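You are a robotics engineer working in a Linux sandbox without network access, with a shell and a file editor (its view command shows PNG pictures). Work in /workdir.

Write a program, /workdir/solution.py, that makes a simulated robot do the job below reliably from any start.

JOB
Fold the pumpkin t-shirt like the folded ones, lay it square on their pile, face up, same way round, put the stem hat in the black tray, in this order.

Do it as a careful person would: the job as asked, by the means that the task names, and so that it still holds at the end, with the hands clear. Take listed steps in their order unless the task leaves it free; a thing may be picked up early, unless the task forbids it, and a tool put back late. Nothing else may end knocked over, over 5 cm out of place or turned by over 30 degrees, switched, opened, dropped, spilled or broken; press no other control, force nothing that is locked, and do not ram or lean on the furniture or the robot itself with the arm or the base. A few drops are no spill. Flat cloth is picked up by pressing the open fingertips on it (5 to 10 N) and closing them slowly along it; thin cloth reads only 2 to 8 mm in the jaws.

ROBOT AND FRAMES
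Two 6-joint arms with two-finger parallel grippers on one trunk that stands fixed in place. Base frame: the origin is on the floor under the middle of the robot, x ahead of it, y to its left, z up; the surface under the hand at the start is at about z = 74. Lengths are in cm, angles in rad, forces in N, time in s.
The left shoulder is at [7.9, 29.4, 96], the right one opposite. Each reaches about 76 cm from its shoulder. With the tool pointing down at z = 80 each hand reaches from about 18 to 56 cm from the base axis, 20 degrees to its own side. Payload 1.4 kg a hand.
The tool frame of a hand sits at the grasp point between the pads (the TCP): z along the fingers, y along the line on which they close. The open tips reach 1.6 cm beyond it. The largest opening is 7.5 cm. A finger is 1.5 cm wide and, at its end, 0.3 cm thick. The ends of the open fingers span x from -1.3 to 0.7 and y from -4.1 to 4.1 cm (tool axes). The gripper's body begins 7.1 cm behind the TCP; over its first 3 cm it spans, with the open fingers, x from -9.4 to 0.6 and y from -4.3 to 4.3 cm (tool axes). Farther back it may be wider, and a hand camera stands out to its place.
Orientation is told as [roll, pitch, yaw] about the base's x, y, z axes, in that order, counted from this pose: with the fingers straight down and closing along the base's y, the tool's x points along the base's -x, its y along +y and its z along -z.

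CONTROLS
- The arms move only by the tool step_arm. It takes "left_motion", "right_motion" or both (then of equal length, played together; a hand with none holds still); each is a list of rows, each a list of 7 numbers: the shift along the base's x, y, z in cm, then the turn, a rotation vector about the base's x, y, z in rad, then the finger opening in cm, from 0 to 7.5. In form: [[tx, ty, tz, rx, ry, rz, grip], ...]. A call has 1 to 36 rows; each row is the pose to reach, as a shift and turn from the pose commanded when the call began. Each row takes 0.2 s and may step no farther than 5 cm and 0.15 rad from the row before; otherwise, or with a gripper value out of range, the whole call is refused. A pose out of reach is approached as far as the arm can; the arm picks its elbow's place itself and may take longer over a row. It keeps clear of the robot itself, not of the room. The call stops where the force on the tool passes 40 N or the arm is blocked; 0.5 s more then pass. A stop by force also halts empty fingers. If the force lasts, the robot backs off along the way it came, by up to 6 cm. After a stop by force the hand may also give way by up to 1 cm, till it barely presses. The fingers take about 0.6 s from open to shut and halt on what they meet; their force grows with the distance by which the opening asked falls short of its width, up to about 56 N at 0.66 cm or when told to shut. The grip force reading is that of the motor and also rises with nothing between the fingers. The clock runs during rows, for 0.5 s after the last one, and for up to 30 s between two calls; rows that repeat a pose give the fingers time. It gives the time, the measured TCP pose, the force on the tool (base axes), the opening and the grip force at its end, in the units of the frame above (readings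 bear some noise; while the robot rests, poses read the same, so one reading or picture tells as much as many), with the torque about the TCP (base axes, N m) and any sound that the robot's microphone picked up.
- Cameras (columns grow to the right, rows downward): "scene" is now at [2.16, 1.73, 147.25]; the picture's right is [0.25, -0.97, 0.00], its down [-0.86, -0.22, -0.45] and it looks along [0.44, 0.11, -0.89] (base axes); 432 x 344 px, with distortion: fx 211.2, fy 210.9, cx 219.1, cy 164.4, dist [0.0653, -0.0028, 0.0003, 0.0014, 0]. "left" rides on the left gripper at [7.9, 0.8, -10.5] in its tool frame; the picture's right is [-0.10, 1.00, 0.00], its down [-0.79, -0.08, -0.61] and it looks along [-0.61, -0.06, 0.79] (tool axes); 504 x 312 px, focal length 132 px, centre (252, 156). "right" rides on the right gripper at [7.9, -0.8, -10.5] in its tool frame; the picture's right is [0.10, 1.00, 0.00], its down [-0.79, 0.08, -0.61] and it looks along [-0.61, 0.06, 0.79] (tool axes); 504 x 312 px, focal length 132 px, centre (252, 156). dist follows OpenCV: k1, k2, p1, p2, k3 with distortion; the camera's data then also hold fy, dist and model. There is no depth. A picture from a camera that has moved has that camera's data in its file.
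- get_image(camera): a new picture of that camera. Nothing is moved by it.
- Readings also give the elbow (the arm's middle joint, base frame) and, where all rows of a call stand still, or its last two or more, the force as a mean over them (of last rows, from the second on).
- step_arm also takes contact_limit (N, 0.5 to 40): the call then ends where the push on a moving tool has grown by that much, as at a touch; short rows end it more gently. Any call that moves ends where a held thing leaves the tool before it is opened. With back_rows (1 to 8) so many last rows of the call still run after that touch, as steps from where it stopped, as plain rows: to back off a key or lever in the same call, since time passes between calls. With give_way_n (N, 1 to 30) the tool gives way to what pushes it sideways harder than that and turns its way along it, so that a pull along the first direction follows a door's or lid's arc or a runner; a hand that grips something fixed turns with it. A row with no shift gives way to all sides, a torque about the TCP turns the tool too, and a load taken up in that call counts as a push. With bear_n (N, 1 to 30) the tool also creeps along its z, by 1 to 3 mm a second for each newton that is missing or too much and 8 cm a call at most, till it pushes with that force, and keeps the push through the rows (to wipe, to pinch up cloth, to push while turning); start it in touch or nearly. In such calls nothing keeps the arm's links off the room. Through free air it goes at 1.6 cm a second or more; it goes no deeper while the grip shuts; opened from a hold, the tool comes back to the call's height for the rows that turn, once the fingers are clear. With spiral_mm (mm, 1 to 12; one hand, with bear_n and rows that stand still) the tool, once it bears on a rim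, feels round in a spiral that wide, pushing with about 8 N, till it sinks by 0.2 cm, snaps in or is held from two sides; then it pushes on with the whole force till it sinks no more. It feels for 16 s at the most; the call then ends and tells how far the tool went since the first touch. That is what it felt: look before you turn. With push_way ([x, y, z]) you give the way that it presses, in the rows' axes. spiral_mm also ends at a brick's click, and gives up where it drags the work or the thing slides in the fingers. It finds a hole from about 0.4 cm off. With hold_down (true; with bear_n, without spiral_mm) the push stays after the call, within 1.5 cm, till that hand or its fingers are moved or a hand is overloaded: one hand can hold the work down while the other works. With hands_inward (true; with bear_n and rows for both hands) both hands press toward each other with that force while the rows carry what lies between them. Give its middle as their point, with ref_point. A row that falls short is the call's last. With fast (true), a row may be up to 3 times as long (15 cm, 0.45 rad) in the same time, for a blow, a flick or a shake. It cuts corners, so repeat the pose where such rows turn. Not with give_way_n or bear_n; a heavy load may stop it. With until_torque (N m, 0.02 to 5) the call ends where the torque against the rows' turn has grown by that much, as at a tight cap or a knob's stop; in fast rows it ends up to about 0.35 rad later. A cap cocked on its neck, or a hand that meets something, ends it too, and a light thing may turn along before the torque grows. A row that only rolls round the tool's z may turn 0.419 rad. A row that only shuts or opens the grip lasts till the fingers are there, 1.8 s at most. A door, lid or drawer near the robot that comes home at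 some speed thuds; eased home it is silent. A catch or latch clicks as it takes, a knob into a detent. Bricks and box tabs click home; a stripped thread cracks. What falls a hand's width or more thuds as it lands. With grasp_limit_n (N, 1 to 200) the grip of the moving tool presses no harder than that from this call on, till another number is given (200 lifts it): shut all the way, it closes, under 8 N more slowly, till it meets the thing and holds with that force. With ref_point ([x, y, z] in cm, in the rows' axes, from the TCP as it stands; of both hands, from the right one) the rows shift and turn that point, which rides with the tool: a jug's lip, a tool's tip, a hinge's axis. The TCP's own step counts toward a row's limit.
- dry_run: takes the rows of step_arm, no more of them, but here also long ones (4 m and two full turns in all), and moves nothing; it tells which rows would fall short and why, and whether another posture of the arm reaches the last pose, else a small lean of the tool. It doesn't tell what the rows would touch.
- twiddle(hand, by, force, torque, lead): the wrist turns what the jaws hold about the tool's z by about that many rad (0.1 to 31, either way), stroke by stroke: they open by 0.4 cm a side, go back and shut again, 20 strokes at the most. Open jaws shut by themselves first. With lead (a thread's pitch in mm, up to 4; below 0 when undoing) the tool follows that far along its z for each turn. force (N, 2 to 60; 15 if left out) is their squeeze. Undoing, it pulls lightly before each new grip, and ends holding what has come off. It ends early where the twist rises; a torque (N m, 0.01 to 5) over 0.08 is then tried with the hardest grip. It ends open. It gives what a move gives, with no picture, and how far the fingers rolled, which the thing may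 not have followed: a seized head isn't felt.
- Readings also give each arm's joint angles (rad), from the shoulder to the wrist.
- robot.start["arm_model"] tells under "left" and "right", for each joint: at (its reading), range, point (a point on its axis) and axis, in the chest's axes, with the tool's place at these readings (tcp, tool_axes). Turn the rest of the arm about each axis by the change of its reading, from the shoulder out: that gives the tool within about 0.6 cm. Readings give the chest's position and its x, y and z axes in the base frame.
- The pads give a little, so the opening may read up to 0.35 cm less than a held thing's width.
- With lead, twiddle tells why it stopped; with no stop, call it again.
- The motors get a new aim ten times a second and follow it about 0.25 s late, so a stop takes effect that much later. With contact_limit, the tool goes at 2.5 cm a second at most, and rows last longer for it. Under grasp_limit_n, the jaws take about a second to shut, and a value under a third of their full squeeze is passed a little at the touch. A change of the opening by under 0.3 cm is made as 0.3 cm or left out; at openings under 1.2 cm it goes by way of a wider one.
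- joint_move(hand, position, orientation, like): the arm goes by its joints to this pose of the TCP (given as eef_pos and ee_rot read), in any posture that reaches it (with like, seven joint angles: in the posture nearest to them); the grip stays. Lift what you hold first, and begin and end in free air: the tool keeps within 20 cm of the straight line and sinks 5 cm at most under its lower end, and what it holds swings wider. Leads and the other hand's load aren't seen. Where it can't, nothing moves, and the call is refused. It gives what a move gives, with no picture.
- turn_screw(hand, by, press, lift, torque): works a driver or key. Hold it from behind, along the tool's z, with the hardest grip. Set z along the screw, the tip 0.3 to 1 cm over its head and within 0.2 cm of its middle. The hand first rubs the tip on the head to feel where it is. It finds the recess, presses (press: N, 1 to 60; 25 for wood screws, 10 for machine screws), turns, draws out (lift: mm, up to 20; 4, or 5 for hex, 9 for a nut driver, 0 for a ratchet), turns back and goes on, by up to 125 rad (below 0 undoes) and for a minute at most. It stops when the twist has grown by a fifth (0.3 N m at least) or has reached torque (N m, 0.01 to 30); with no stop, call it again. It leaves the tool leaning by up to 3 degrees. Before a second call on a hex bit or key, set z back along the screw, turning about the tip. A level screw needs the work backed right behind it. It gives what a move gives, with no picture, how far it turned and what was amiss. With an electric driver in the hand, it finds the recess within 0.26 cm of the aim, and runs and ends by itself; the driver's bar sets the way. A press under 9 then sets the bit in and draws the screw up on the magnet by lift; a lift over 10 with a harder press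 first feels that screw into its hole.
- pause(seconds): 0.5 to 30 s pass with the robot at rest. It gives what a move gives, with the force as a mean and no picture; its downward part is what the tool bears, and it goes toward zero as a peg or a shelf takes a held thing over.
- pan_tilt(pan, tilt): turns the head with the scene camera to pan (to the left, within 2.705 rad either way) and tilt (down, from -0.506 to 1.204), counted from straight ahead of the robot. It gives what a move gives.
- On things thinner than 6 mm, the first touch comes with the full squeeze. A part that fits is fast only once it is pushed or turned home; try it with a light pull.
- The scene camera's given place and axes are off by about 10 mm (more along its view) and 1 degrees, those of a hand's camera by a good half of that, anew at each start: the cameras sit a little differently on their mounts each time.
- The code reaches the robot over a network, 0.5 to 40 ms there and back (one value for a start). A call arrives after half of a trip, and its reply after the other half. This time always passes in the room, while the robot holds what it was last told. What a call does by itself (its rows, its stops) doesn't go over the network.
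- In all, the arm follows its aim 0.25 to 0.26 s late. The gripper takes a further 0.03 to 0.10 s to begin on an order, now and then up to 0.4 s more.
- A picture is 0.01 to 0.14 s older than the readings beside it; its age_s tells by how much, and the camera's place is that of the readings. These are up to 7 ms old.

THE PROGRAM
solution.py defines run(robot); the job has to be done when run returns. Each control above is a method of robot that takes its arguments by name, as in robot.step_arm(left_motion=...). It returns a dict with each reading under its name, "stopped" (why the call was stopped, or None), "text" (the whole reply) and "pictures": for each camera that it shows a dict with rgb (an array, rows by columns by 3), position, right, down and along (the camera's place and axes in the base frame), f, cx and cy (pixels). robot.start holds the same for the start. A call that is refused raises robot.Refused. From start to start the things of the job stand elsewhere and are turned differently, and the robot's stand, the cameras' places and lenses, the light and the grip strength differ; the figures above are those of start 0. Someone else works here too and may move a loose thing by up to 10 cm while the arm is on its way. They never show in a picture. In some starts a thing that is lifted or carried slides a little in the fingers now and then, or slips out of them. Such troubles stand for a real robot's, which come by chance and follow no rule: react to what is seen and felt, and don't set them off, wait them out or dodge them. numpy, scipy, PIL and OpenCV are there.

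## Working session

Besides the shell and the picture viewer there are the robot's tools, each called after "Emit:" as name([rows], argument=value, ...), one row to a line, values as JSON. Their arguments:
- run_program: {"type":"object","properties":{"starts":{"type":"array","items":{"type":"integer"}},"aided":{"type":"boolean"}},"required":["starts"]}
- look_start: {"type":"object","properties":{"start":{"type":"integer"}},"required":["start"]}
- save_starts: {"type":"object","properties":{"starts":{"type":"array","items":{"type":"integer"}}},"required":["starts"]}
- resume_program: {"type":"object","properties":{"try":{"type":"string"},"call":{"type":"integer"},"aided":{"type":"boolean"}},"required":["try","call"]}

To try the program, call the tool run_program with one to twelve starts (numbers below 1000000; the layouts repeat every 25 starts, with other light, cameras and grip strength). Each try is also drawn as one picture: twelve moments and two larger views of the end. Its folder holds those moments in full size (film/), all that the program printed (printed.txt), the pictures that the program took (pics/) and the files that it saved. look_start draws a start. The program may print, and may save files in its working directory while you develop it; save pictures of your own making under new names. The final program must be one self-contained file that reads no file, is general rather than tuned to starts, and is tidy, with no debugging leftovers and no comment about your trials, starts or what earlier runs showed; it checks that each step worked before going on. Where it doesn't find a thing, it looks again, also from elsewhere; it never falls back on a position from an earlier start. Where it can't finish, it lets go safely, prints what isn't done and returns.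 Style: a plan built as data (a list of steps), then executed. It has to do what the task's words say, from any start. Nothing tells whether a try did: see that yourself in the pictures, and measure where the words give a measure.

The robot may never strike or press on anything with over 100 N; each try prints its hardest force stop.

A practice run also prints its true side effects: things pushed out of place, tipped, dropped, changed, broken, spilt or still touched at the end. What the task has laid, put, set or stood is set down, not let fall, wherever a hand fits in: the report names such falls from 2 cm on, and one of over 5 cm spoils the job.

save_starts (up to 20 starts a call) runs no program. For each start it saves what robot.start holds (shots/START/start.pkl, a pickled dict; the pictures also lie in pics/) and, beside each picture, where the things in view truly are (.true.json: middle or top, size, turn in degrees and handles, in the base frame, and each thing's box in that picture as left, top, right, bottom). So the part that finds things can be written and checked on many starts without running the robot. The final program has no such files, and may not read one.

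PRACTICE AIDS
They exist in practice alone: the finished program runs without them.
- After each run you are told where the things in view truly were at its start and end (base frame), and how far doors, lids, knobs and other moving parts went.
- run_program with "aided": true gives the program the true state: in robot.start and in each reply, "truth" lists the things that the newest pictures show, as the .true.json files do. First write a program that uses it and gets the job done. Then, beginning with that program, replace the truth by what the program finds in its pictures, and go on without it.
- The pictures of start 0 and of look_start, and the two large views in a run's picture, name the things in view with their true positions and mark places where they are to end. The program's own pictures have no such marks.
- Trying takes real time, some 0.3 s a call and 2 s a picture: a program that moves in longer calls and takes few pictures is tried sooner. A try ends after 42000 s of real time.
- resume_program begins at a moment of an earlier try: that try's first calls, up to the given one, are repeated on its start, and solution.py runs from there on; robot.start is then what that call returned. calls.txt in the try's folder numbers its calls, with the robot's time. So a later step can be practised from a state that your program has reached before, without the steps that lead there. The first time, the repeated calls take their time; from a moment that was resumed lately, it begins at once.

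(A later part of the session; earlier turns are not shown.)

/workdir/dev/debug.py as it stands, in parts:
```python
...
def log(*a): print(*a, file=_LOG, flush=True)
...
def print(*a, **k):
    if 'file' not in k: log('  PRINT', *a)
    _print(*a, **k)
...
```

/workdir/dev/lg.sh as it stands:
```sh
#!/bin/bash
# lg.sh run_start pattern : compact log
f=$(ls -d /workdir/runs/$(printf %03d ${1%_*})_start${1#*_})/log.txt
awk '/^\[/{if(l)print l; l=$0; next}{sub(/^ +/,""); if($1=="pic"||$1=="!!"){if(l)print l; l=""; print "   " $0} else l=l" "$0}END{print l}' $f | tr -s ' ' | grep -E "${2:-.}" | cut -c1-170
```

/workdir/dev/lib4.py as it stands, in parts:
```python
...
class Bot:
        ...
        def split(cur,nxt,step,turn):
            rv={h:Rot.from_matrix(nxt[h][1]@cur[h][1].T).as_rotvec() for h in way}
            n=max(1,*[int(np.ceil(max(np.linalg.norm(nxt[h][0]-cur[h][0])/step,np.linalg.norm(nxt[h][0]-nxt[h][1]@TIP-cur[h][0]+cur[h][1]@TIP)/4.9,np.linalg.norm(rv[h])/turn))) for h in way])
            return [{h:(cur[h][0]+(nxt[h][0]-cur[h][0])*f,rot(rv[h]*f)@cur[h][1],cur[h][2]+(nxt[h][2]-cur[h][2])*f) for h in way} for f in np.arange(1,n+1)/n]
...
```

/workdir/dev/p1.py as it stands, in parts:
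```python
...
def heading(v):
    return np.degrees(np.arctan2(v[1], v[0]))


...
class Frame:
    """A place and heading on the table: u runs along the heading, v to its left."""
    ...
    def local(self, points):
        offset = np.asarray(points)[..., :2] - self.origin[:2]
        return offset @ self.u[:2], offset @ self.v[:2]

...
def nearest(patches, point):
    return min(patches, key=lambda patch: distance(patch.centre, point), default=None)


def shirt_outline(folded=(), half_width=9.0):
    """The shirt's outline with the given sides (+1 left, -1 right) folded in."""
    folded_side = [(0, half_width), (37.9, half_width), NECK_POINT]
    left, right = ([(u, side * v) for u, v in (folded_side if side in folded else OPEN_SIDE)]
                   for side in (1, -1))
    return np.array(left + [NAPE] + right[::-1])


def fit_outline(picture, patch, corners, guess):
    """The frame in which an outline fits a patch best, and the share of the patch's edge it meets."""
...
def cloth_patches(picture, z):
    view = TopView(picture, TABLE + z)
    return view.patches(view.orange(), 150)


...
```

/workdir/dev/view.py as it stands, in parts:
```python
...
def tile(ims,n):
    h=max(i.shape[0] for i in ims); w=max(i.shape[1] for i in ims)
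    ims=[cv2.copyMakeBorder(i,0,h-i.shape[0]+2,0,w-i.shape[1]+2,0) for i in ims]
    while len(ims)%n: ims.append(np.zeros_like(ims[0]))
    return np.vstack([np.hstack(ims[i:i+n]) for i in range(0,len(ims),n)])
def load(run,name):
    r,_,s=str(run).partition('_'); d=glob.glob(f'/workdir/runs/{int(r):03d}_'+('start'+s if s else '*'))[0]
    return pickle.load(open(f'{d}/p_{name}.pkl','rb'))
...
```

View /workdir/v/o.png

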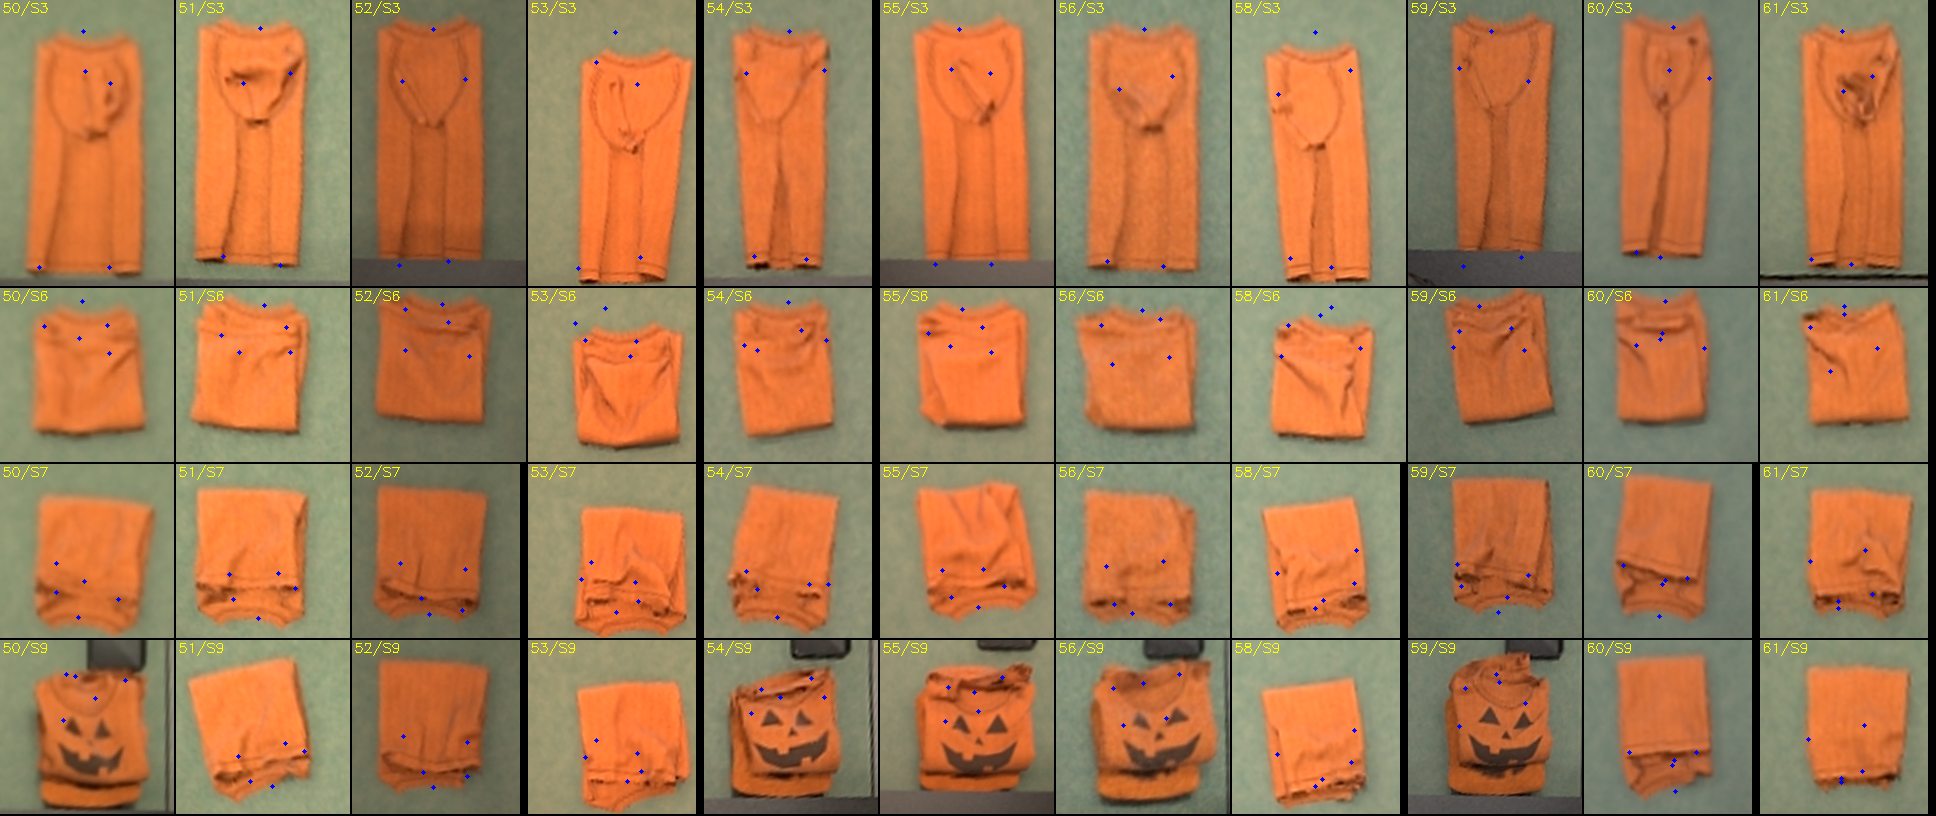

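```bash
cd /workdir/dev; cat > a1.py <<'EOF'
# a1.py run starts : side folds
import sys,re,glob
exec(open('p1.py').read())
from view import load
np.set_printoptions(precision=1,suppress=True,linewidth=200)
run=int(sys.argv[1])
def sh(r): return [t for t in r['truth'] if t['name']=='pumpkin t-shirt'][0]
for d in sorted(glob.glob(f'/workdir/runs/{run:03d}_*')):
    s=d.split('start')[1]; L=open(d+'/log.txt').read()
    try: t0=sh(load(f'{run}_{s}','S0')[1]); p,r,_=load(f'{run}_{s}','S3')
    except Exception as e: continue
    t=sh(r); hem=np.mean(t0['own_corners'][:2],0); S0=Frame(hem,heading(np.array(t0['neck'])-hem))
    patch=nearest(cloth_patches(p,.5),t['centre']); F,share=fit_outline(p,patch,shirt_outline((1,-1)),S0)
    u,v=F.local(patch.points); w=[np.ptp(v[abs(u-k)<1]) for k in (4,20,34)]
    T=Frame(np.array(t['neck'])-38.5*F.u,F.deg); c=np.array(T.local(t['own_corners'])).T
    out=f"{s} w{np.array(w)} hem v{c[:2,1]} tipL{c[2]} tipR{c[3]} top{t['top_z']}"
    for k in (2,3):
        sec=L.split(f'== {k} ')[1].split('== ')[0]
        P=re.findall(r'pinch_up (.)\[(.*?)\]\[(.*?)\].* o(\S+)/',sec); W=re.findall(r'swing .\[(.*?)\]',sec)
        a=np.array(P[-2][1].split(),float); b=np.array(W[-1].split(),float); S=S0
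        if k==3:
            t2=sh(load(f'{run}_{s}','S2')[1]); tipv=S0.local(t2['own_corners'][3])[1]
        else: tipv=23
        out+=f" |{P[-1][0]} o{P[-1][3]} in{abs(tipv)-abs(S0.local(a)[1]):.1f} d{np.array([(b-a)@S.u,abs((b-a)@S.v),(b-a)[2]])} n{sec.count('press')}"
    print(out)
EOF
python3 a1.py 20; sed -n '/== 9/,/== 10/p' ../runs/020_start51/log.txt | cut -c1-190 | head -32
```

```text
50 w[18.8 18.  17.3] hem v[-4.9  6.4] tipL[30.1 -4.6] tipR[32.  -0.4] top77.8 |l o0.2 in0.3 d[ 1.7 22.8  3.4] n1 |l o0.13 in-1.3 d[ 1.5 22.8  3.2] n3
51 w[17.  17.3 17.6] hem v[-4.4  4.8] tipL[31.5 -4.9] tipR[29.5  2.5] top78.3 |l o0.22 in0.7 d[ 1.5 22.8  3.6] n1 |l o0.12 in-0.7 d[ 1.4 22.7  3.3] n3
52 w[17.  17.5 17.3] hem v[-2.2  5.7] tipL[30.4 -5.1] tipR[30.2  5.1] top76.4 |l o0.18 in0.9 d[ 1.5 22.7  3.4] n1 |l o0.18 in-0.1 d[ 1.7 23.   3. ] n3
53 w[14.8 16.4 18.3] hem v[-6.4  3.3] tipL[30.4 -4.1] tipR[33.4  2.7] top76.8 |l o0.15 in1.0 d[ 1.6 22.8  4. ] n3 |r o0.15 in2.5 d[ 1.9 22.7  4. ] n1
54 w[13.1 14.6 15.4] hem v[0.  8.5] tipL[31.8 -5.1] tipR[32.3  7.5] top77.0 |l o0.23 in1.3 d[ 2.1 22.7  3.2] n1 |r o0.28 in1.3 d[ 1.1 22.7  3.4] n1
55 w[17.1 17.3 18.1] hem v[-3.4  5.7] tipL[31.3 -4.7] tipR[32.2  1.6] top77.6 |l o0.22 in0.6 d[ 1.7 22.6  3.4] n1 |l o0.18 in-0.2 d[ 1.8 22.5  3.6] n3
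56 w[17.8 17.5 17.5] hem v[-3.2  5.8] tipL[30.9 -4.6] tipR[28.8  3.9] top77.3 |l o0.2 in0.3 d[ 2.  22.8  3.7] n1 |l o0.16 in-1.2 d[ 0.6 22.8  3.1] n3
58 w[14.3 15.  15.5] hem v[-2.8  3.8] tipL[32.4 -5.7] tipR[28.5  5.9] top77.3 |l o0.22 in1.2 d[ 2.1 22.5  3.6] n1 |l o0.19 in0.2 d[ 1.4 22.6  3.8] n3
59 w[13.9 15.1 16.6] hem v[-3.   6.4] tipL[30.1 -5.7] tipR[32.9  5.4] top76.6 |l o0.2 in1.0 d[ 1.4 22.6  3.3] n1 |l o0.36 in1.4 d[ 1.2 22.9  3.3] n1
60 w[13.5 14.5 14.3] hem v[2.5 6.4] tipL[30.4 -5.7] tipR[31.7  0.7] top78.1 |l o0.19 in1.2 d[ 2.  22.6  3.7] n1 |l o0.18 in1.8 d[ 1.3 22.7  4.4] n3
61 w[15.3 16.5 16.3] hem v[-1.7  4.7] tipL[31.2 -5. ] tipR[28.7 -0.3] top79.1 |l o0.37 in1.2 d[ 2.  23.   3.4] n1 |l o0.16 in-1.1 d[ 0.8 22.6  3. ] n3
== 9 lay the shirt on the pile (call 106) bias [-0.25 -0.9 ]
107 [140] park l[24. 49.9 96.1][0 -16 45] F[0 0 -1] o4.08/0 r[24. -44.8 97.3][-3 -15 -29] F[0 0 -1] o3.84/0 
108 pic 9s0 [[34.1, 27.8, 76.6], [36.0, 17.7, 76.2], [38.2, 28.4, 74.6], [38.4, 20.5, 75.5]] [31.1, 23.7, 74.2] 78.0
109 [146] come l[32. 31.1 81.7][14 -24 -96] F[1 0 0] o5.48/0 r[31.9 17.6 83.1][-14 -25 95] F[-2 -2 -1] o5.54/0 
110 pic 9l0 [[34.1, 27.8, 76.6], [36.0, 17.7, 76.2], [38.2, 28.4, 74.6], [38.4, 20.5, 75.5]] [31.1, 23.7, 74.2] 78.0
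  > match [ 0.6 -0.8] q0.97 at [31.03 30.16]
111 pic 9r0 [[34.1, 27.8, 76.6], [36.0, 17.7, 76.2], [38.2, 28.4, 74.6], [38.4, 20.5, 75.5]] [31.1, 23.7, 74.2] 78.0
  > match [1.  0.3] q0.98 at [31.2  17.98]
112 [146] over_edges l[33.2 30.7 76.7][15 -24 -97] F[-1 1 1] o5.48/0 r[32.8 18.1 78.1][-15 -25 95] F[0 1 1] o5.54/0 
113 pic 9l1 [[34.1, 27.8, 76.6], [36.0, 17.7, 76.2], [38.2, 28.4, 74.6], [38.4, 20.5, 75.5]] [31.1, 23.7, 74.2] 78.0
  > match [-0.1 -0.3] q0.94 at [30.93 29.86]
114 pic 9r1 [[34.1, 27.8, 76.6], [36.0, 17.7, 76.2], [38.2, 28.4, 74.6], [38.4, 20.5, 75.5]] [31.1, 23.7, 74.2] 78.0
  > match [0.2 0. ] q0.93 at [31.4  17.98]
115 [148] over_edges l[32.6 30.1 75. ][15 -24 -97] F[-2 2 11] o5.48/0 r[33.3 17.6 76.3][-15 -25 95] F[0 1 0] o5.54/0 
116 [150] press l[32.6 30.1 74.9][15 -24 -97] F[-2 2 10] o5.48/0 r[33.4 17.7 74.9][-15 -25 95] F[-2 -2 5] o5.54/0 
117 pic 9l2 [[33.9, 27.5, 76.0], [36.2, 17.7, 75.3], [38.2, 28.4, 74.5], [38.4, 20.5, 75.4]] [31.1, 23.7, 74.2] 77.9
  > match [0. 0.] q0.90 at [30.93 29.86]
118 pic 9r2 [[33.9, 27.5, 76.0], [36.2, 17.7, 75.3], [38.2, 28.4, 74.5], [38.4, 20.5, 75.4]] [31.1, 23.7, 74.2] 77.9
  > match [ 0.2 -0.3] q0.93 at [31.6  17.68]
119 [152] pinch_up l[32.4 30.1 74.7][30 -24 -101] F[0 1 1] o0.0/41 r[35.6 19. 74.7][-35 -24 104] F[1 1 1] o0.28/53 STOP stopped in row 7 (left hand): the force on the tool passed its limit a
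  !! stops so far: 1, the hardest at 52 N
  PRINT Trouble in 'lay the shirt on the pile': stopped in row 7 (left hand): the force on the tool passed its limit at 52 N (the readings are from after the stop); the commanded pose is now
120 [153] let_go r[35.5 18.7 75.2][-34 -23 104] F[0 0 -1] o0.28/53 
  !! stops so far: 1, the hardest at 52 N
121 [154] let_go r[35.8 18.7 75.7][-35 -24 103] F[1 0 0] o5.0/0 
  !! stops so far: 1, the hardest at 52 N
122 [155] rise l[32.2 29.9 87.5][29 -24 -101] F[-1 0 -1] o0.0/40 r[35.5 18.3 86.8][-33 -23 103] F[-1 -2 -1] o5.0/0 
  !! stops so far: 1, the hardest at 52 N
123 [161] park l[24.1 49.7 97.4][0 -16 44] F[-1 0 0] o4.0/0 r[23.5 -45. 97.4][-1 -15 -29] F[0 1 -1] o3.92/0 
  !! stops so far: 1, the hardest at 52 N
124 pic 9s1 [[34.1, 27.4, 75.6], [37.2, 17.6, 76.2], [38.5, 28.6, 74.5], [39.2, 20.7, 75.4]] [32.3, 23.6, 74.2] 78.0
125 [167] come l[32.2 31.1 83.1][14 -24 -97] F[0 2 2] o5.52/0 r[31.6 17.3 83.3][-13 -24 94] F[-1 -2 0] o5.6/0 
```

```bash
cd /workdir/runs; for s in 50 52 53 54 55 56 58 59 61; do echo "-- $s"; sed -n '/== 9/,/== 10/p' 020_start$s/log.txt | grep -E "press|pinch_up|STOP" | sed -E 's/STOP stopped in (row [0-9]+ \(.).*at ([0-9]+) N.*/STOP \1 \2/' | cut -d' ' -f3- | cut -c1-150 | head -6; done; cd ../dev; ./lg.sh 19_0 'align|press|pinch|ease'
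```

```text
-- 50
press l[35. 22.9 75.3][15 -25 -101] F[-2 3 9] o5.46/1 r[32.5 10.8 75.4][-15 -25 91] F[-1 -3 8] o5.32/0 
press l[35.7 23.1 75.3][15 -24 -101] F[-1 2 7] o5.45/0 r[33. 11.2 75.5][-15 -25 91] F[-1 -2 6] o5.61/0 
press l[36.3 23.3 75.4][15 -24 -101] F[-2 1 9] o5.45/0 r[33.3 11.3 75.4][-15 -25 91] F[-2 -2 8] o5.62/0 
pinch_up l[40.6 22.7 75.9][43 -19 -113] F[-2 0 9] o0.84/23 r[36.9 12.5 75.2][-42 -24 101] F[-2 -2 6] o0.63/20 
pinch_up l[39.3 22.8 76.4][39 -21 -111] F[1 -1 -1] o0.84/24 r[36.6 11.5 75.6][-39 -21 101] F[-1 2 0] o0.63/20 
-- 52
press l[32.3 20. 75. ][14 -24 -100] F[-1 2 7] o5.51/0 r[31.4 6.9 76.1][-15 -25 92] F[-1 -3 8] o5.59/0 
press l[34.1 19.5 75. ][15 -24 -100] F[-2 2 10] o5.51/0 r[30.5 7. 76.1][-15 -25 93] F[-1 -2 8] o5.59/0 
press l[34.4 19.4 75. ][15 -24 -100] F[-2 1 10] o5.51/0 r[30.4 6.5 76.1][-15 -25 92] F[-2 -2 8] o5.59/0 
pinch_up l[32.3 19.6 74.7][19 -25 -101] F[0 0 0] o0.78/0 r[32.6 7.5 76.8][-30 -25 98] F[1 0 2] o0.59/8 STOP row 6 (l 46
press l[32.2 20.3 75.1][16 -23 -101] F[-2 1 9] o5.59/0 r[32.2 7.6 75.9][-14 -24 92] F[-2 -2 9] o5.33/0 
press l[33.2 20.4 75.1][16 -24 -101] F[-2 1 11] o5.59/0 r[31.7 7.4 75.9][-14 -24 92] F[-2 -2 8] o5.37/0 
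-- 53
press l[33.6 14.2 75.5][15 -25 -98] F[-1 2 7] o5.52/0 r[33.1 1.8 75.7][-15 -25 94] F[-1 -2 8] o5.52/0 
press l[34.5 14.3 75.5][15 -24 -98] F[-1 1 9] o5.52/0 r[33.4 2. 75.7][-15 -25 94] F[-1 -2 8] o5.52/0 
press l[34.5 14. 75.5][15 -25 -98] F[-2 1 9] o5.52/0 r[33.6 2. 75.7][-15 -25 94] F[-2 -2 8] o5.52/0 
pinch_up l[33.4 13.9 75.7][25 -25 -102] F[-2 1 2] o0.2/20 r[35.2 2.7 76.1][-31 -24 101] F[1 0 1] o0.51/10 STOP row 7 (l 51
press l[32.3 14.7 75.5][15 -24 -98] F[-1 2 9] o5.32/0 r[36. 2. 75.5][-13 -23 94] F[-2 -2 7] o5.35/0 
press l[33.6 14.9 75.5][15 -24 -98] F[-2 1 9] o5.32/0 r[35.4 1.9 75.5][-13 -23 94] F[-2 -1 7] o5.35/0 
-- 54
press l[34.7 12.4 74.7][17 -25 -105] F[-2 1 8] o5.5/0 r[33.1 -0. 74. ][-15 -24 88] F[-1 0 3] o5.38/0 
pinch_up l[38.1 11.5 73.9][43 -21 -115] F[-2 1 6] o0.62/6 r[36.6 0.5 73.3][-41 -23 98] F[-1 -1 4] o0.42/10 
pinch_up l[37.1 12.2 74.4][38 -21 -113] F[0 -1 -1] o0.62/6 r[36. -0.2 74.3][-38 -21 97] F[0 1 0] o0.4/10 
pinch_up r[36.5 -0.3 74.8][-39 -21 97] F[0 -1 1] o5.5/0 
press r[36.1 0.6 74.1][-14 -25 88] F[-1 -2 6] o5.9/0 
pinch_up r[39.8 1.5 73.3][-41 -23 99] F[-2 0 4] o0.8/11 
-- 55
over_edges l[34.6 20.4 75.1][15 -25 -89] F[-2 1 4] o5.61/0 r[36.4 8.2 76. ][-15 -24 103] F[0 0 0] o5.35/0 STOP row 2 (l 40
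press l[34.5 20.1 75. ][15 -25 -89] F[-2 2 9] o5.61/0 r[36.7 8.5 75. ][-16 -25 103] F[-1 -1 5] o5.35/0 
pinch_up l[38.6 19.8 75.2][43 -21 -100] F[-2 1 7] o0.84/7 r[40.5 10. 74.7][-43 -23 114] F[-2 -3 6] o0.84/7 
pinch_up l[37.5 20.5 75.8][38 -20 -98] F[1 -1 -1] o0.84/8 r[39.8 8.9 75.2][-39 -21 113] F[0 1 0] o0.84/7 
-- 56
press l[34.2 26. 75. ][15 -24 -98] F[-1 2 8] o5.52/0 r[30.5 14.2 75.7][-15 -25 93] F[-2 -2 7] o5.48/0 
press l[34.6 26. 75. ][15 -24 -99] F[-2 1 9] o5.52/0 r[30.8 14.1 75.7][-14 -25 93] F[-1 -3 7] o5.48/0 
press l[34.8 26. 75.1][15 -24 -99] F[-2 1 10] o5.52/0 r[31.5 14. 75.7][-15 -25 93] F[-2 -3 7] o5.48/0 
pinch_up l[39. 25.4 75.5][43 -20 -111] F[-2 1 7] o0.6/8 r[35.1 15.5 75.6][-42 -24 104] F[-1 -2 5] o0.8/20 
pinch_up l[37.6 25.6 76. ][38 -21 -109] F[0 1 0] o0.6/7 r[34.8 14.1 75.8][-39 -21 102] F[1 1 -1] o0.8/20 
-- 58
over_edges l[34.9 16.4 74.9][15 -24 -92] F[0 0 2] o5.32/0 r[36.2 3.7 76.1][-14 -25 100] F[0 0 0] o5.51/0 STOP row 2 (l 41
press l[34.6 16.2 74.8][15 -24 -92] F[-2 2 8] o5.51/0 r[36.4 4.2 75. ][-15 -25 100] F[-2 -2 6] o5.35/0 
pinch_up l[34.3 16.3 74.5][15 -25 -92] F[-1 0 0] o1.92/0 r[37.1 4.5 75. ][-18 -26 101] F[0 0 0] o1.92/0 STOP row 4 (l 40
-- 59
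press l[32. 28.4 74.7][15 -24 -96] F[-2 2 8] o5.46/0 r[32.8 16. 75.2][-15 -25 96] F[-1 -2 6] o5.52/0 
pinch_up l[33.5 28.4 74.2][28 -23 -101] F[0 0 1] o0.43/2 r[34.2 17. 74.9][-29 -24 102] F[0 1 2] o0.78/2 STOP row 6 (l 52
press l[32.8 28.9 74.6][14 -24 -95] F[-2 1 9] o5.47/0 r[33.8 16.3 75.1][-14 -24 96] F[-2 -2 6] o5.33/0 
press l[33.4 29. 74.6][14 -24 -96] F[-2 1 10] o5.47/0 r[34.6 16.6 75.1][-14 -24 96] F[-2 -2 5] o5.33/0 
press l[33.7 29. 74.6][14 -24 -96] F[-3 1 8] o5.47/0 r[34.6 16.6 75.2][-14 -24 96] F[-1 -1 4] o5.33/0 
pinch_up l[37.7 28.8 74. ][41 -19 -107] F[-2 0 5] o0.69/18 r[38. 17.9 74.8][-40 -23 106] F[-2 -2 5] o0.46/50 
-- 61
press l[34.2 17.5 75.4][15 -24 -96] F[-2 0 6] o5.36/0 r[34. 5.1 75.7][-15 -25 96] F[-1 -2 8] o5.47/0 
press l[35.4 17.4 75.4][15 -24 -96] F[-2 1 9] o5.36/0 r[33.9 5. 75.7][-15 -25 96] F[0 -2 8] o5.47/0 
press l[35.7 17.4 75.4][15 -24 -96] F[-2 1 9] o5.36/0 r[33.8 5.1 75.7][-15 -25 96] F[-1 -2 9] o5.47/0 
pinch_up l[33.9 17.5 75.3][22 -25 -99] F[-1 -1 1] o0.55/0 r[34.5 5.6 76. ][-27 -23 102] F[1 -1 1] o0.57/11 STOP row 6 (l 51
press l[33.5 17.7 75.5][15 -23 -97] F[-1 0 10] o5.59/0 r[35.4 5. 75.6][-14 -24 95] F[-2 -3 8] o5.36/1 
press l[34.7 17.8 75.4][16 -23 -97] F[-2 0 8] o5.59/0 r[35.6 5.1 75.6][-13 -24 96] F[-2 -3 7] o5.34/0 
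[116.5] align l [31.52 17.94 76.76] [ 15.3 -25.2 -100.8] F [-0.1, 0.3, 1.2] o 5.33 0.1 cmd [31.4 17.97 76.4 ] r [29.72 5.81 76.85] [-15.2 -25.1 85.8] F [0.5, -1.3, 1.0] o
[118.8] press l [31.62 17.91 75.46] [ 15.6 -25.2 -100.8] F [-0.7, 2.0, 8.1] o 5.33 0.1 cmd [31.4 17.97 74.71] r [29.72 5.8 75.27] [-15.2 -25. 85.7] F [-1.8, -2.8, 9.0] o 
[121.6] pinch l [35.19 17.1 75.88] [ 45.7 -21.4 -113. ] F [-1.7, 1.4, 6.4] o 0.65 12.3 cmd [33.95 17.64 75.05] r [32.99 7.12 75.06] [-38.5 -26.4 94.8] F [-1.9, -1.0, 7.3]
[122.5] ease l [34.09 17.57 77.28] [ 41.7 -21.3 -111.5] F [0.6, -0.1, 0.7] o 0.59 9.8 cmd [33.95 17.64 77.88] r [32.22 5.63 75.64] [-35.3 -22.9 93.7] F [-1.0, 1.2, -0.4] 
```

```bash
cd /workdir/dev; cat > a2.py <<'EOF'
# a2.py run : cross fold
import sys,re,glob
import numpy as np
from view import load
np.set_printoptions(precision=1,suppress=True,linewidth=200)
run=int(sys.argv[1]); K=sys.argv[2] if len(sys.argv)>2 else '6'
def sh(r): return [t for t in r['truth'] if t['name']=='pumpkin t-shirt'][0]
A=lambda s:np.array(s.split(),float)
for d in sorted(glob.glob(f'/workdir/runs/{run:03d}_*')):
    s=d.split('start')[1]; L=open(d+'/log.txt').read()
    try:
        sec=L.split(f'== {K} ')[1].split('== ')[0]; t=sh(load(f'{run}_{s}','S'+K)[1]); t0=sh(load(f'{run}_{s}',K+'s0')[1])
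        C=re.findall(r'carry l\[(.*?)\].* o(\S+)/.* r\[(.*?)\].* o(\S+)/',sec); l,r=A(C[-1][0]),A(C[-1][2])
    except Exception as e: continue
    n=np.array(t['neck']); M=re.findall(r'match \[(.*?)\] q(\S+) at \[(.*?)\]',sec)[-4:]; c=np.array(t['own_corners'])
    print(s,'o',C[0][1],C[0][3],'end',C[-1][1],C[-1][3],'slide',round(n[0]-t0['neck'][0],1),'seen-neck',*[(A(M[k][2])+A(M[k+1][2]))/2-n[:2] for k in (0,2)],'tips-neck',(l+r)/2-n*[1,1,0],'gap',round(l[1]-r[1],1),'hem-neck',c[:2,0]-n[0],'len',round(np.ptp(np.array(t['corners'])[:,0]),1),'n',sec.count('press'))
EOF
python3 a2.py 20; cat > last.py <<'EOF'
# last.py cols run starts step cam idx[,idx] [z]: hand pictures by index (negative from the end)
from view import *
import re
ims=[]; run,starts,key,idx=sys.argv[2:6]
for s in starts.split(','):
    L=open(glob.glob(f'/workdir/runs/{int(run):03d}_start{s}/log.txt')[0]).read(); N=re.findall(rf'pic ({key}\d+)',L)
    for i in idx.split(','):
        try: n=N[int(i)]
        except IndexError: continue
        im=load(f'{run}_{s}',n)[0]['rgb'][60:216,146:358,::-1]; im=cv2.convertScaleAbs(cv2.resize(im,None,fx=1.8,fy=1.8,interpolation=cv2.INTER_CUBIC),alpha=1.25)
        cv2.putText(im,f'{s}/{n}',(4,14),0,.5,(0,255,255),1); ims.append(im)
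cv2.imwrite('/workdir/v/o.png',tile(ims,int(sys.argv[1])))
EOF
python3 last.py 4 20 50,52,55 6l 3,-3,-2,-1
```

```text
50 o 0.47 0.44 end 0.47 0.45 slide -6.4 seen-neck [-1.5  0. ] [-1.4  0.2] tips-neck [-6.3  0.8 76.8] gap 12.3 hem-neck [-3.9 -4. ] len 19.4 n 1
51 o 0.28 0.34 end 0.28 0.34 slide -7.8 seen-neck [-1.6  0.3] [-1.2  0.8] tips-neck [-5.8  1.7 76.8] gap 12.2 hem-neck [-3.5 -4.8] len 20.3 n 1
52 o 0.22 0.18 end 0.22 0.18 slide -8.1 seen-neck [0.2 2.4] [-0.1  2.4] tips-neck [-4.8  3.4 76.5] gap 14.0 hem-neck [-2.9 -0.8] len 19.1 n 3
53 o 0.22 0.2 end 0.22 0.2 slide -7.1 seen-neck [-0.2 -0.4] [-0.7 -0.4] tips-neck [-5.5 -0.1 76.7] gap 14.0 hem-neck [-5.3 -2.5] len 18.6 n 2
54 o 0.17 0.12 end 0.17 0.12 slide -8.2 seen-neck [-2. -0.] [-1.1  0.2] tips-neck [-5.5 -0.1 76.6] gap 14.3 hem-neck [-4.5 -7.8] len 22.5 n 3
55 o 0.4 0.33 end 0.4 0.33 slide -7.6 seen-neck [-1.3 -0.3] [-1.1 -0. ] tips-neck [-5.8  0.1 76.7] gap 12.0 hem-neck [-2.9 -3.9] len 18.2 n 1
56 o 0.52 0.32 end 0.52 0.32 slide -8.8 seen-neck [-0.2  0.4] [-0.6  0.6] tips-neck [-5.2  2.1 76.8] gap 12.4 hem-neck [-1.4 -2.4] len 18.2 n 3
58 o 0.43 0.24 end 0.43 0.24 slide -8.4 seen-neck [-1.3  2.8] [-0.7  2.7] tips-neck [-5.4  2.5 76.6] gap 10.7 hem-neck [-1.3 -2.9] len 19.0 n 2
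59 o 0.22 0.25 end 0.22 0.25 slide -8.3 seen-neck [-2.  -1.5] [-1.2 -1.4] tips-neck [-5.8 -1.4 76.5] gap 12.9 hem-neck [-3.6 -4. ] len 21.2 n 1
60 o 0.22 0.19 end 0.22 0.19 slide -5.7 seen-neck [-3.3  0.2] [-2.3  0.5] tips-neck [-7.   0.7 76.8] gap 11.9 hem-neck [-5.1 -7.1] len 21.8 n 8
61 o 0.32 0.39 end 0.32 0.39 slide -7.8 seen-neck [0.3 1. ] [-0.   1.3] tips-neck [-4.8  2.1 76.8] gap 13.3 hem-neck [-1.2 -3.4] len 20.3 n 3
```

View /workdir/v/o.png

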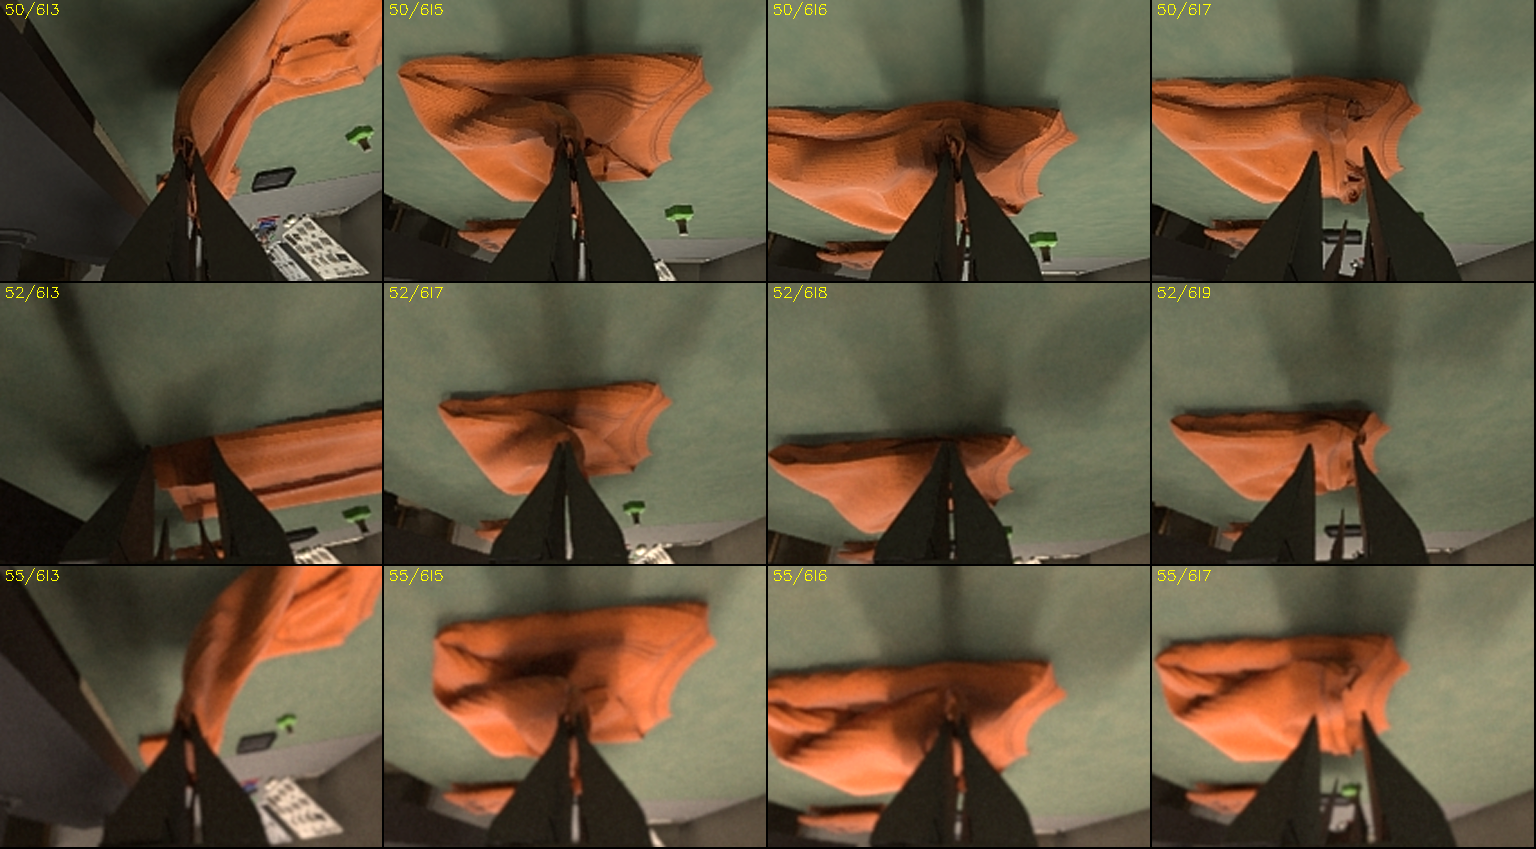

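```bash
cd /workdir/dev; cat > a3.py <<'EOF'
import sys,re,glob
run=int(sys.argv[1])
for d in sorted(glob.glob(f'/workdir/runs/{run:03d}_*')):
    s=d.split('start')[1]; out=s
    for sec in open(d+'/log.txt').read().split('== ')[1:]:
        P=re.findall(r'\] press (.*)',sec)
        if P: out+=' | '+sec.split()[0]+' '+' '.join(h+z.split()[2] for h,z in re.findall(r'(?:^| )([lr])\[(.*?)\]',P[-1]))
    print(out)
EOF
python3 a3.py 20; for s in 50 61; do sed -n '/== 3/,/== 4/p' ../runs/020_start$s/log.txt | grep -E "match|press|come|over|pinch_up|pic 3s0" | cut -c1-120; done; python3 last.py 5 20 50,61 3l 0,1,2,3,4
```

```text
50 | 2 l74.1 | 3 l74.9 | 4 l74.9 | 6 l75. r75.1 | 7 l75. | 9 l75.4 r75.4
51 | 2 l74.1 | 3 l74.7 | 4 l74.8 | 6 l74.4 r74.8 | 7 l74.8 | 9 l74.9 r74.9
52 | 2 l74.1 | 3 l74.8 | 4 l74.7 | 6 l74.6 r75.6 | 7 l74.8 | 9 l75.1 r75.9
53 | 2 l74.1 | 3 r74.5 | 6 l74.7 r75.2 | 7 l75.2 | 9 l75.4 r75.5
54 | 2 l74.2 | 3 r74.1 | 4 l74.4 | 6 l74.1 r74.4 | 7 l75.1 | 9 r74.1
55 | 2 l74.1 | 3 l74.5 | 4 l74.6 | 6 l74.6 r74.9 | 7 l74.9 | 9 l75. r75.
56 | 2 l74. | 3 l75.3 | 4 l75.1 | 6 l74.6 r75.4 | 7 l74.8 | 9 l75.1 r75.7
57
58 | 2 l74.1 | 3 l74.8 | 4 l74.7 | 6 l74.5 | 7 l75. | 9 l74.8 r75.
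59 | 2 l74.3 | 3 l74.4 | 4 l74.3 | 6 l74.2 r74.6 | 7 l75. | 9 l74.6 r75.2
60 | 2 l74.3 | 3 l74.7 | 6 l74.5 | 7 l75. | 9 l74.8 r75.
61 | 2 l74.2 | 3 l75.1 | 4 l75.2 | 6 l74.6 r75.2 | 7 l75.3 | 9 l75.4 r75.6
27 pic 3s0 [[19.9, 3.9, 74.2], [19.4, 25.9, 74.7], [49.2, 15.4, 75.6], [50.5, -3.2, 74.2]] [57.9, 20.0, 74.2] 76.3
28 [36] come l[48.4 -0.9 82.5][-1 -16 -3] F[-3 2 -2] o5.54/0 
  > match [ 1.  -4.1] q0.97 at [49.59 -5.38]
30 [37] over_edges l[49.8 -4.9 77.1][-3 -20 -2] F[2 -2 -1] o5.54/0 
  > match [-0.1 -0.1] q0.99 at [49.49 -5.48]
32 [38] over_edges l[49.6 -5. 75.3][-3 -20 -2] F[-3 4 1] o3.74/0 
33 [40] press l[49.7 -5.1 75. ][-3 -20 -2] F[0 0 5] o3.74/1 
  > match [-1.5  0.5] q0.99 at [47.99 -4.98]
36 [42] over_edges l[48.5 -4.9 76.2][-2 -18 -3] F[-2 2 0] o3.74/0 
37 [44] press l[48.7 -5.1 74.9][-2 -19 -3] F[0 0 3] o3.74/0 
  > match [0.2 0. ] q0.99 at [48.19 -4.98]
40 [46] over_edges l[49.1 -5.4 76.5][-3 -20 -2] F[1 0 0] o3.74/0 
41 [48] press l[49.1 -5.4 74.9][-3 -19 -2] F[-1 1 4] o3.74/0 
  > match [-0.2  0.1] q0.99 at [47.99 -4.88]
43 [50] pinch_up l[49.4 -4.5 75. ][-4 -21 -2] F[-1 -1 5] o0.13/55 
44 [51] pinch_up l[48.6 -2.7 75.5][-2 -18 -2] F[3 -3 -2] o0.13/55 
27 pic 3s0 [[21.1, -3.8, 74.2], [21.8, 15.7, 74.6], [51.7, 7.0, 75.8], [51.7, -10.8, 74.2]] [58.9, 12.4, 74.2] 76.2
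28 [37] come l[50.6 -9.5 82.4][-1 -32 -23] F[-4 4 -1] o5.52/0 
  > match [ 0.1 -3.6] q0.95 at [ 50.69 -13.47]
30 [38] over_edges l[51. -12.9 77. ][-2 -35 -22] F[0 1 0] o5.52/0 
  > match [-0.4  0.6] q0.98 at [ 50.29 -12.87]
32 [39] over_edges l[50.7 -12.7 75.5][-1 -34 -22] F[-4 4 0] o3.73/0 
33 [41] press l[50.6 -12.7 75.1][-1 -34 -23] F[-4 4 4] o3.7/0 
  > match [-2.   1.1] q0.99 at [ 48.29 -11.77]
36 [42] over_edges l[48.7 -11.6 75.4][0 -31 -23] F[-1 0 1] o3.73/0 
37 [44] press l[49.1 -12. 75.1][0 -33 -23] F[-1 1 5] o3.7/0 
  > match [0.  0.1] q0.98 at [ 48.29 -11.67]
40 [46] over_edges l[49.4 -12.4 77.2][-1 -33 -23] F[-1 0 1] o3.73/0 
41 [48] press l[49.2 -12.4 75.1][0 -33 -23] F[-2 2 4] o3.7/0 
  > match [-0.1  0. ] q0.99 at [ 48.19 -11.67]
43 [50] pinch_up l[50.3 -11.9 75.2][-2 -35 -22] F[-2 1 6] o0.16/53 
44 [51] pinch_up l[49.7 -9.9 75.7][0 -31 -23] F[2 0 -2] o0.16/54 
```

View /workdir/v/o.png

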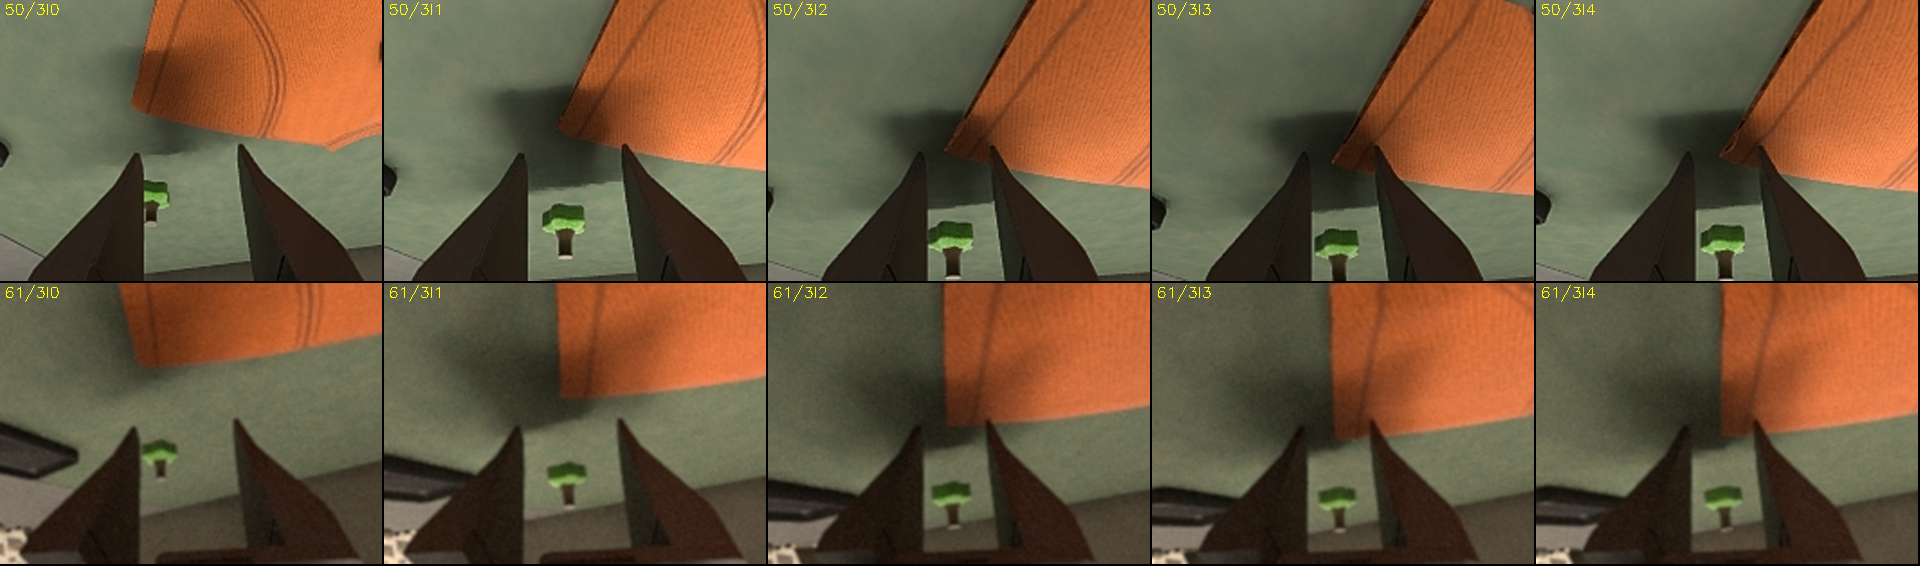

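```bash
cd /workdir/dev; sed -n '/== 9/,/take_edge/p' ../runs/020_start50/log.txt | grep -E "match|press|come|over" | sed -E 's/\]\[[-0-9 ]*\]/]/g; s/ o[0-9.]+\/[0-9]+//g' | cut -c1-100; python3 last.py 5 20 50 9[lr] 2,4,8,5,9; cp ../v/o.png ../v/a.png;  python3 last.py 5 20 52,53 6[lr] 2,4,6,5,7; python3 -c "
import cv2,numpy as np
cv2.imwrite('/workdir/v/o.png',np.vstack([cv2.imread('/workdir/v/a.png'),cv2.imread('/workdir/v/o.png')]))"; sed -n '/== 6/,/take_edge/p' ../runs/020_start52/log.txt | grep -E "match|press" | sed -E 's/\]\[[-0-9 ]*\]/]/g; s/ o[0-9.]+\/[0-9]+//g' | cut -c1-100
```

```text
110 [143] come l[34. 23.9 81.8] F[2 -1 0] r[32.6 10. 82.8] F[0 -2 0] 
  > match [ 0.9 -2.3] q0.97 at [33.16 21.6 ]
  > match [0.2 1.6] q0.96 at [31.29 12.1 ]
113 [144] over_edges l[35.5 23. 76.5] F[-1 -1 0] r[33. 10.9 77.8] F[1 0 1] 
  > match [-0.3 -0.2] q0.97 at [32.86 21.4 ]
  > match [-0.2  0.5] q0.91 at [31.09 12.6 ]
116 [145] over_edges l[35. 22.9 75.3] F[-3 3 16] r[32.5 10.8 75.9] F[1 -1 1] 
117 [147] press l[35. 22.9 75.3] F[-2 3 9] r[32.5 10.8 75.4] F[-1 -3 8] 
  > match [0.1 0.5] q0.91 at [32.96 21.9 ]
  > match [ 0.2 -0.6] q0.88 at [31.29 12.  ]
121 [149] over_edges l[35.6 23.2 76. ] F[0 0 1] r[33. 11. 76.5] F[-1 -1 1] 
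122 [151] press l[35.7 23.1 75.3] F[-1 2 7] r[33. 11.2 75.5] F[-1 -2 6] 
  > match [0.4 0.4] q0.97 at [33.36 22.3 ]
  > match [ 0.1 -0.4] q0.88 at [31.39 11.6 ]
126 [153] over_edges l[36.2 23.3 76.2] F[0 0 0] r[33.2 11.2 76.4] F[0 1 0] 
127 [155] press l[36.3 23.3 75.4] F[-2 1 9] r[33.3 11.3 75.4] F[-2 -2 8] 
  > match [0.1 0.3] q0.98 at [33.46 22.6 ]
  > match [0. 0.] q0.90 at [31.39 11.6 ]
  > match [ 0.6 -0.8] q0.99 at [24.55 19.27]
  > match [0.7 5.5] q0.95 at [24.7  12.97]
  > match [0.2 0. ] q0.99 at [24.75 19.27]
  > match [-0.7  0.8] q1.00 at [24.   13.77]
68 [88] press l[25.2 23. 74.6] F[1 0 3] r[24.9 10.8 75.7] F[-1 -2 7] 
  > match [0.2 0.1] q0.99 at [24.95 19.37]
  > match [-0.1 -1.1] q0.98 at [23.9  12.67]
73 [92] press l[26.8 22.6 74.6] F[-2 2 14] r[23.8 10.1 75.6] F[0 -2 7] 
  > match [-0.5  1. ] q0.98 at [24.45 20.37]
  > match [ 0.1 -1.1] q0.99 at [24.   11.57]
78 [96] press l[25.7 22.9 74.6] F[-1 0 5] r[24.5 9.8 75.6] F[-1 -3 8] 
  > match [0.3 0.1] q0.99 at [24.75 20.47]
  > match [ 0.3 -0.3] q0.98 at [24.3  11.27]
```

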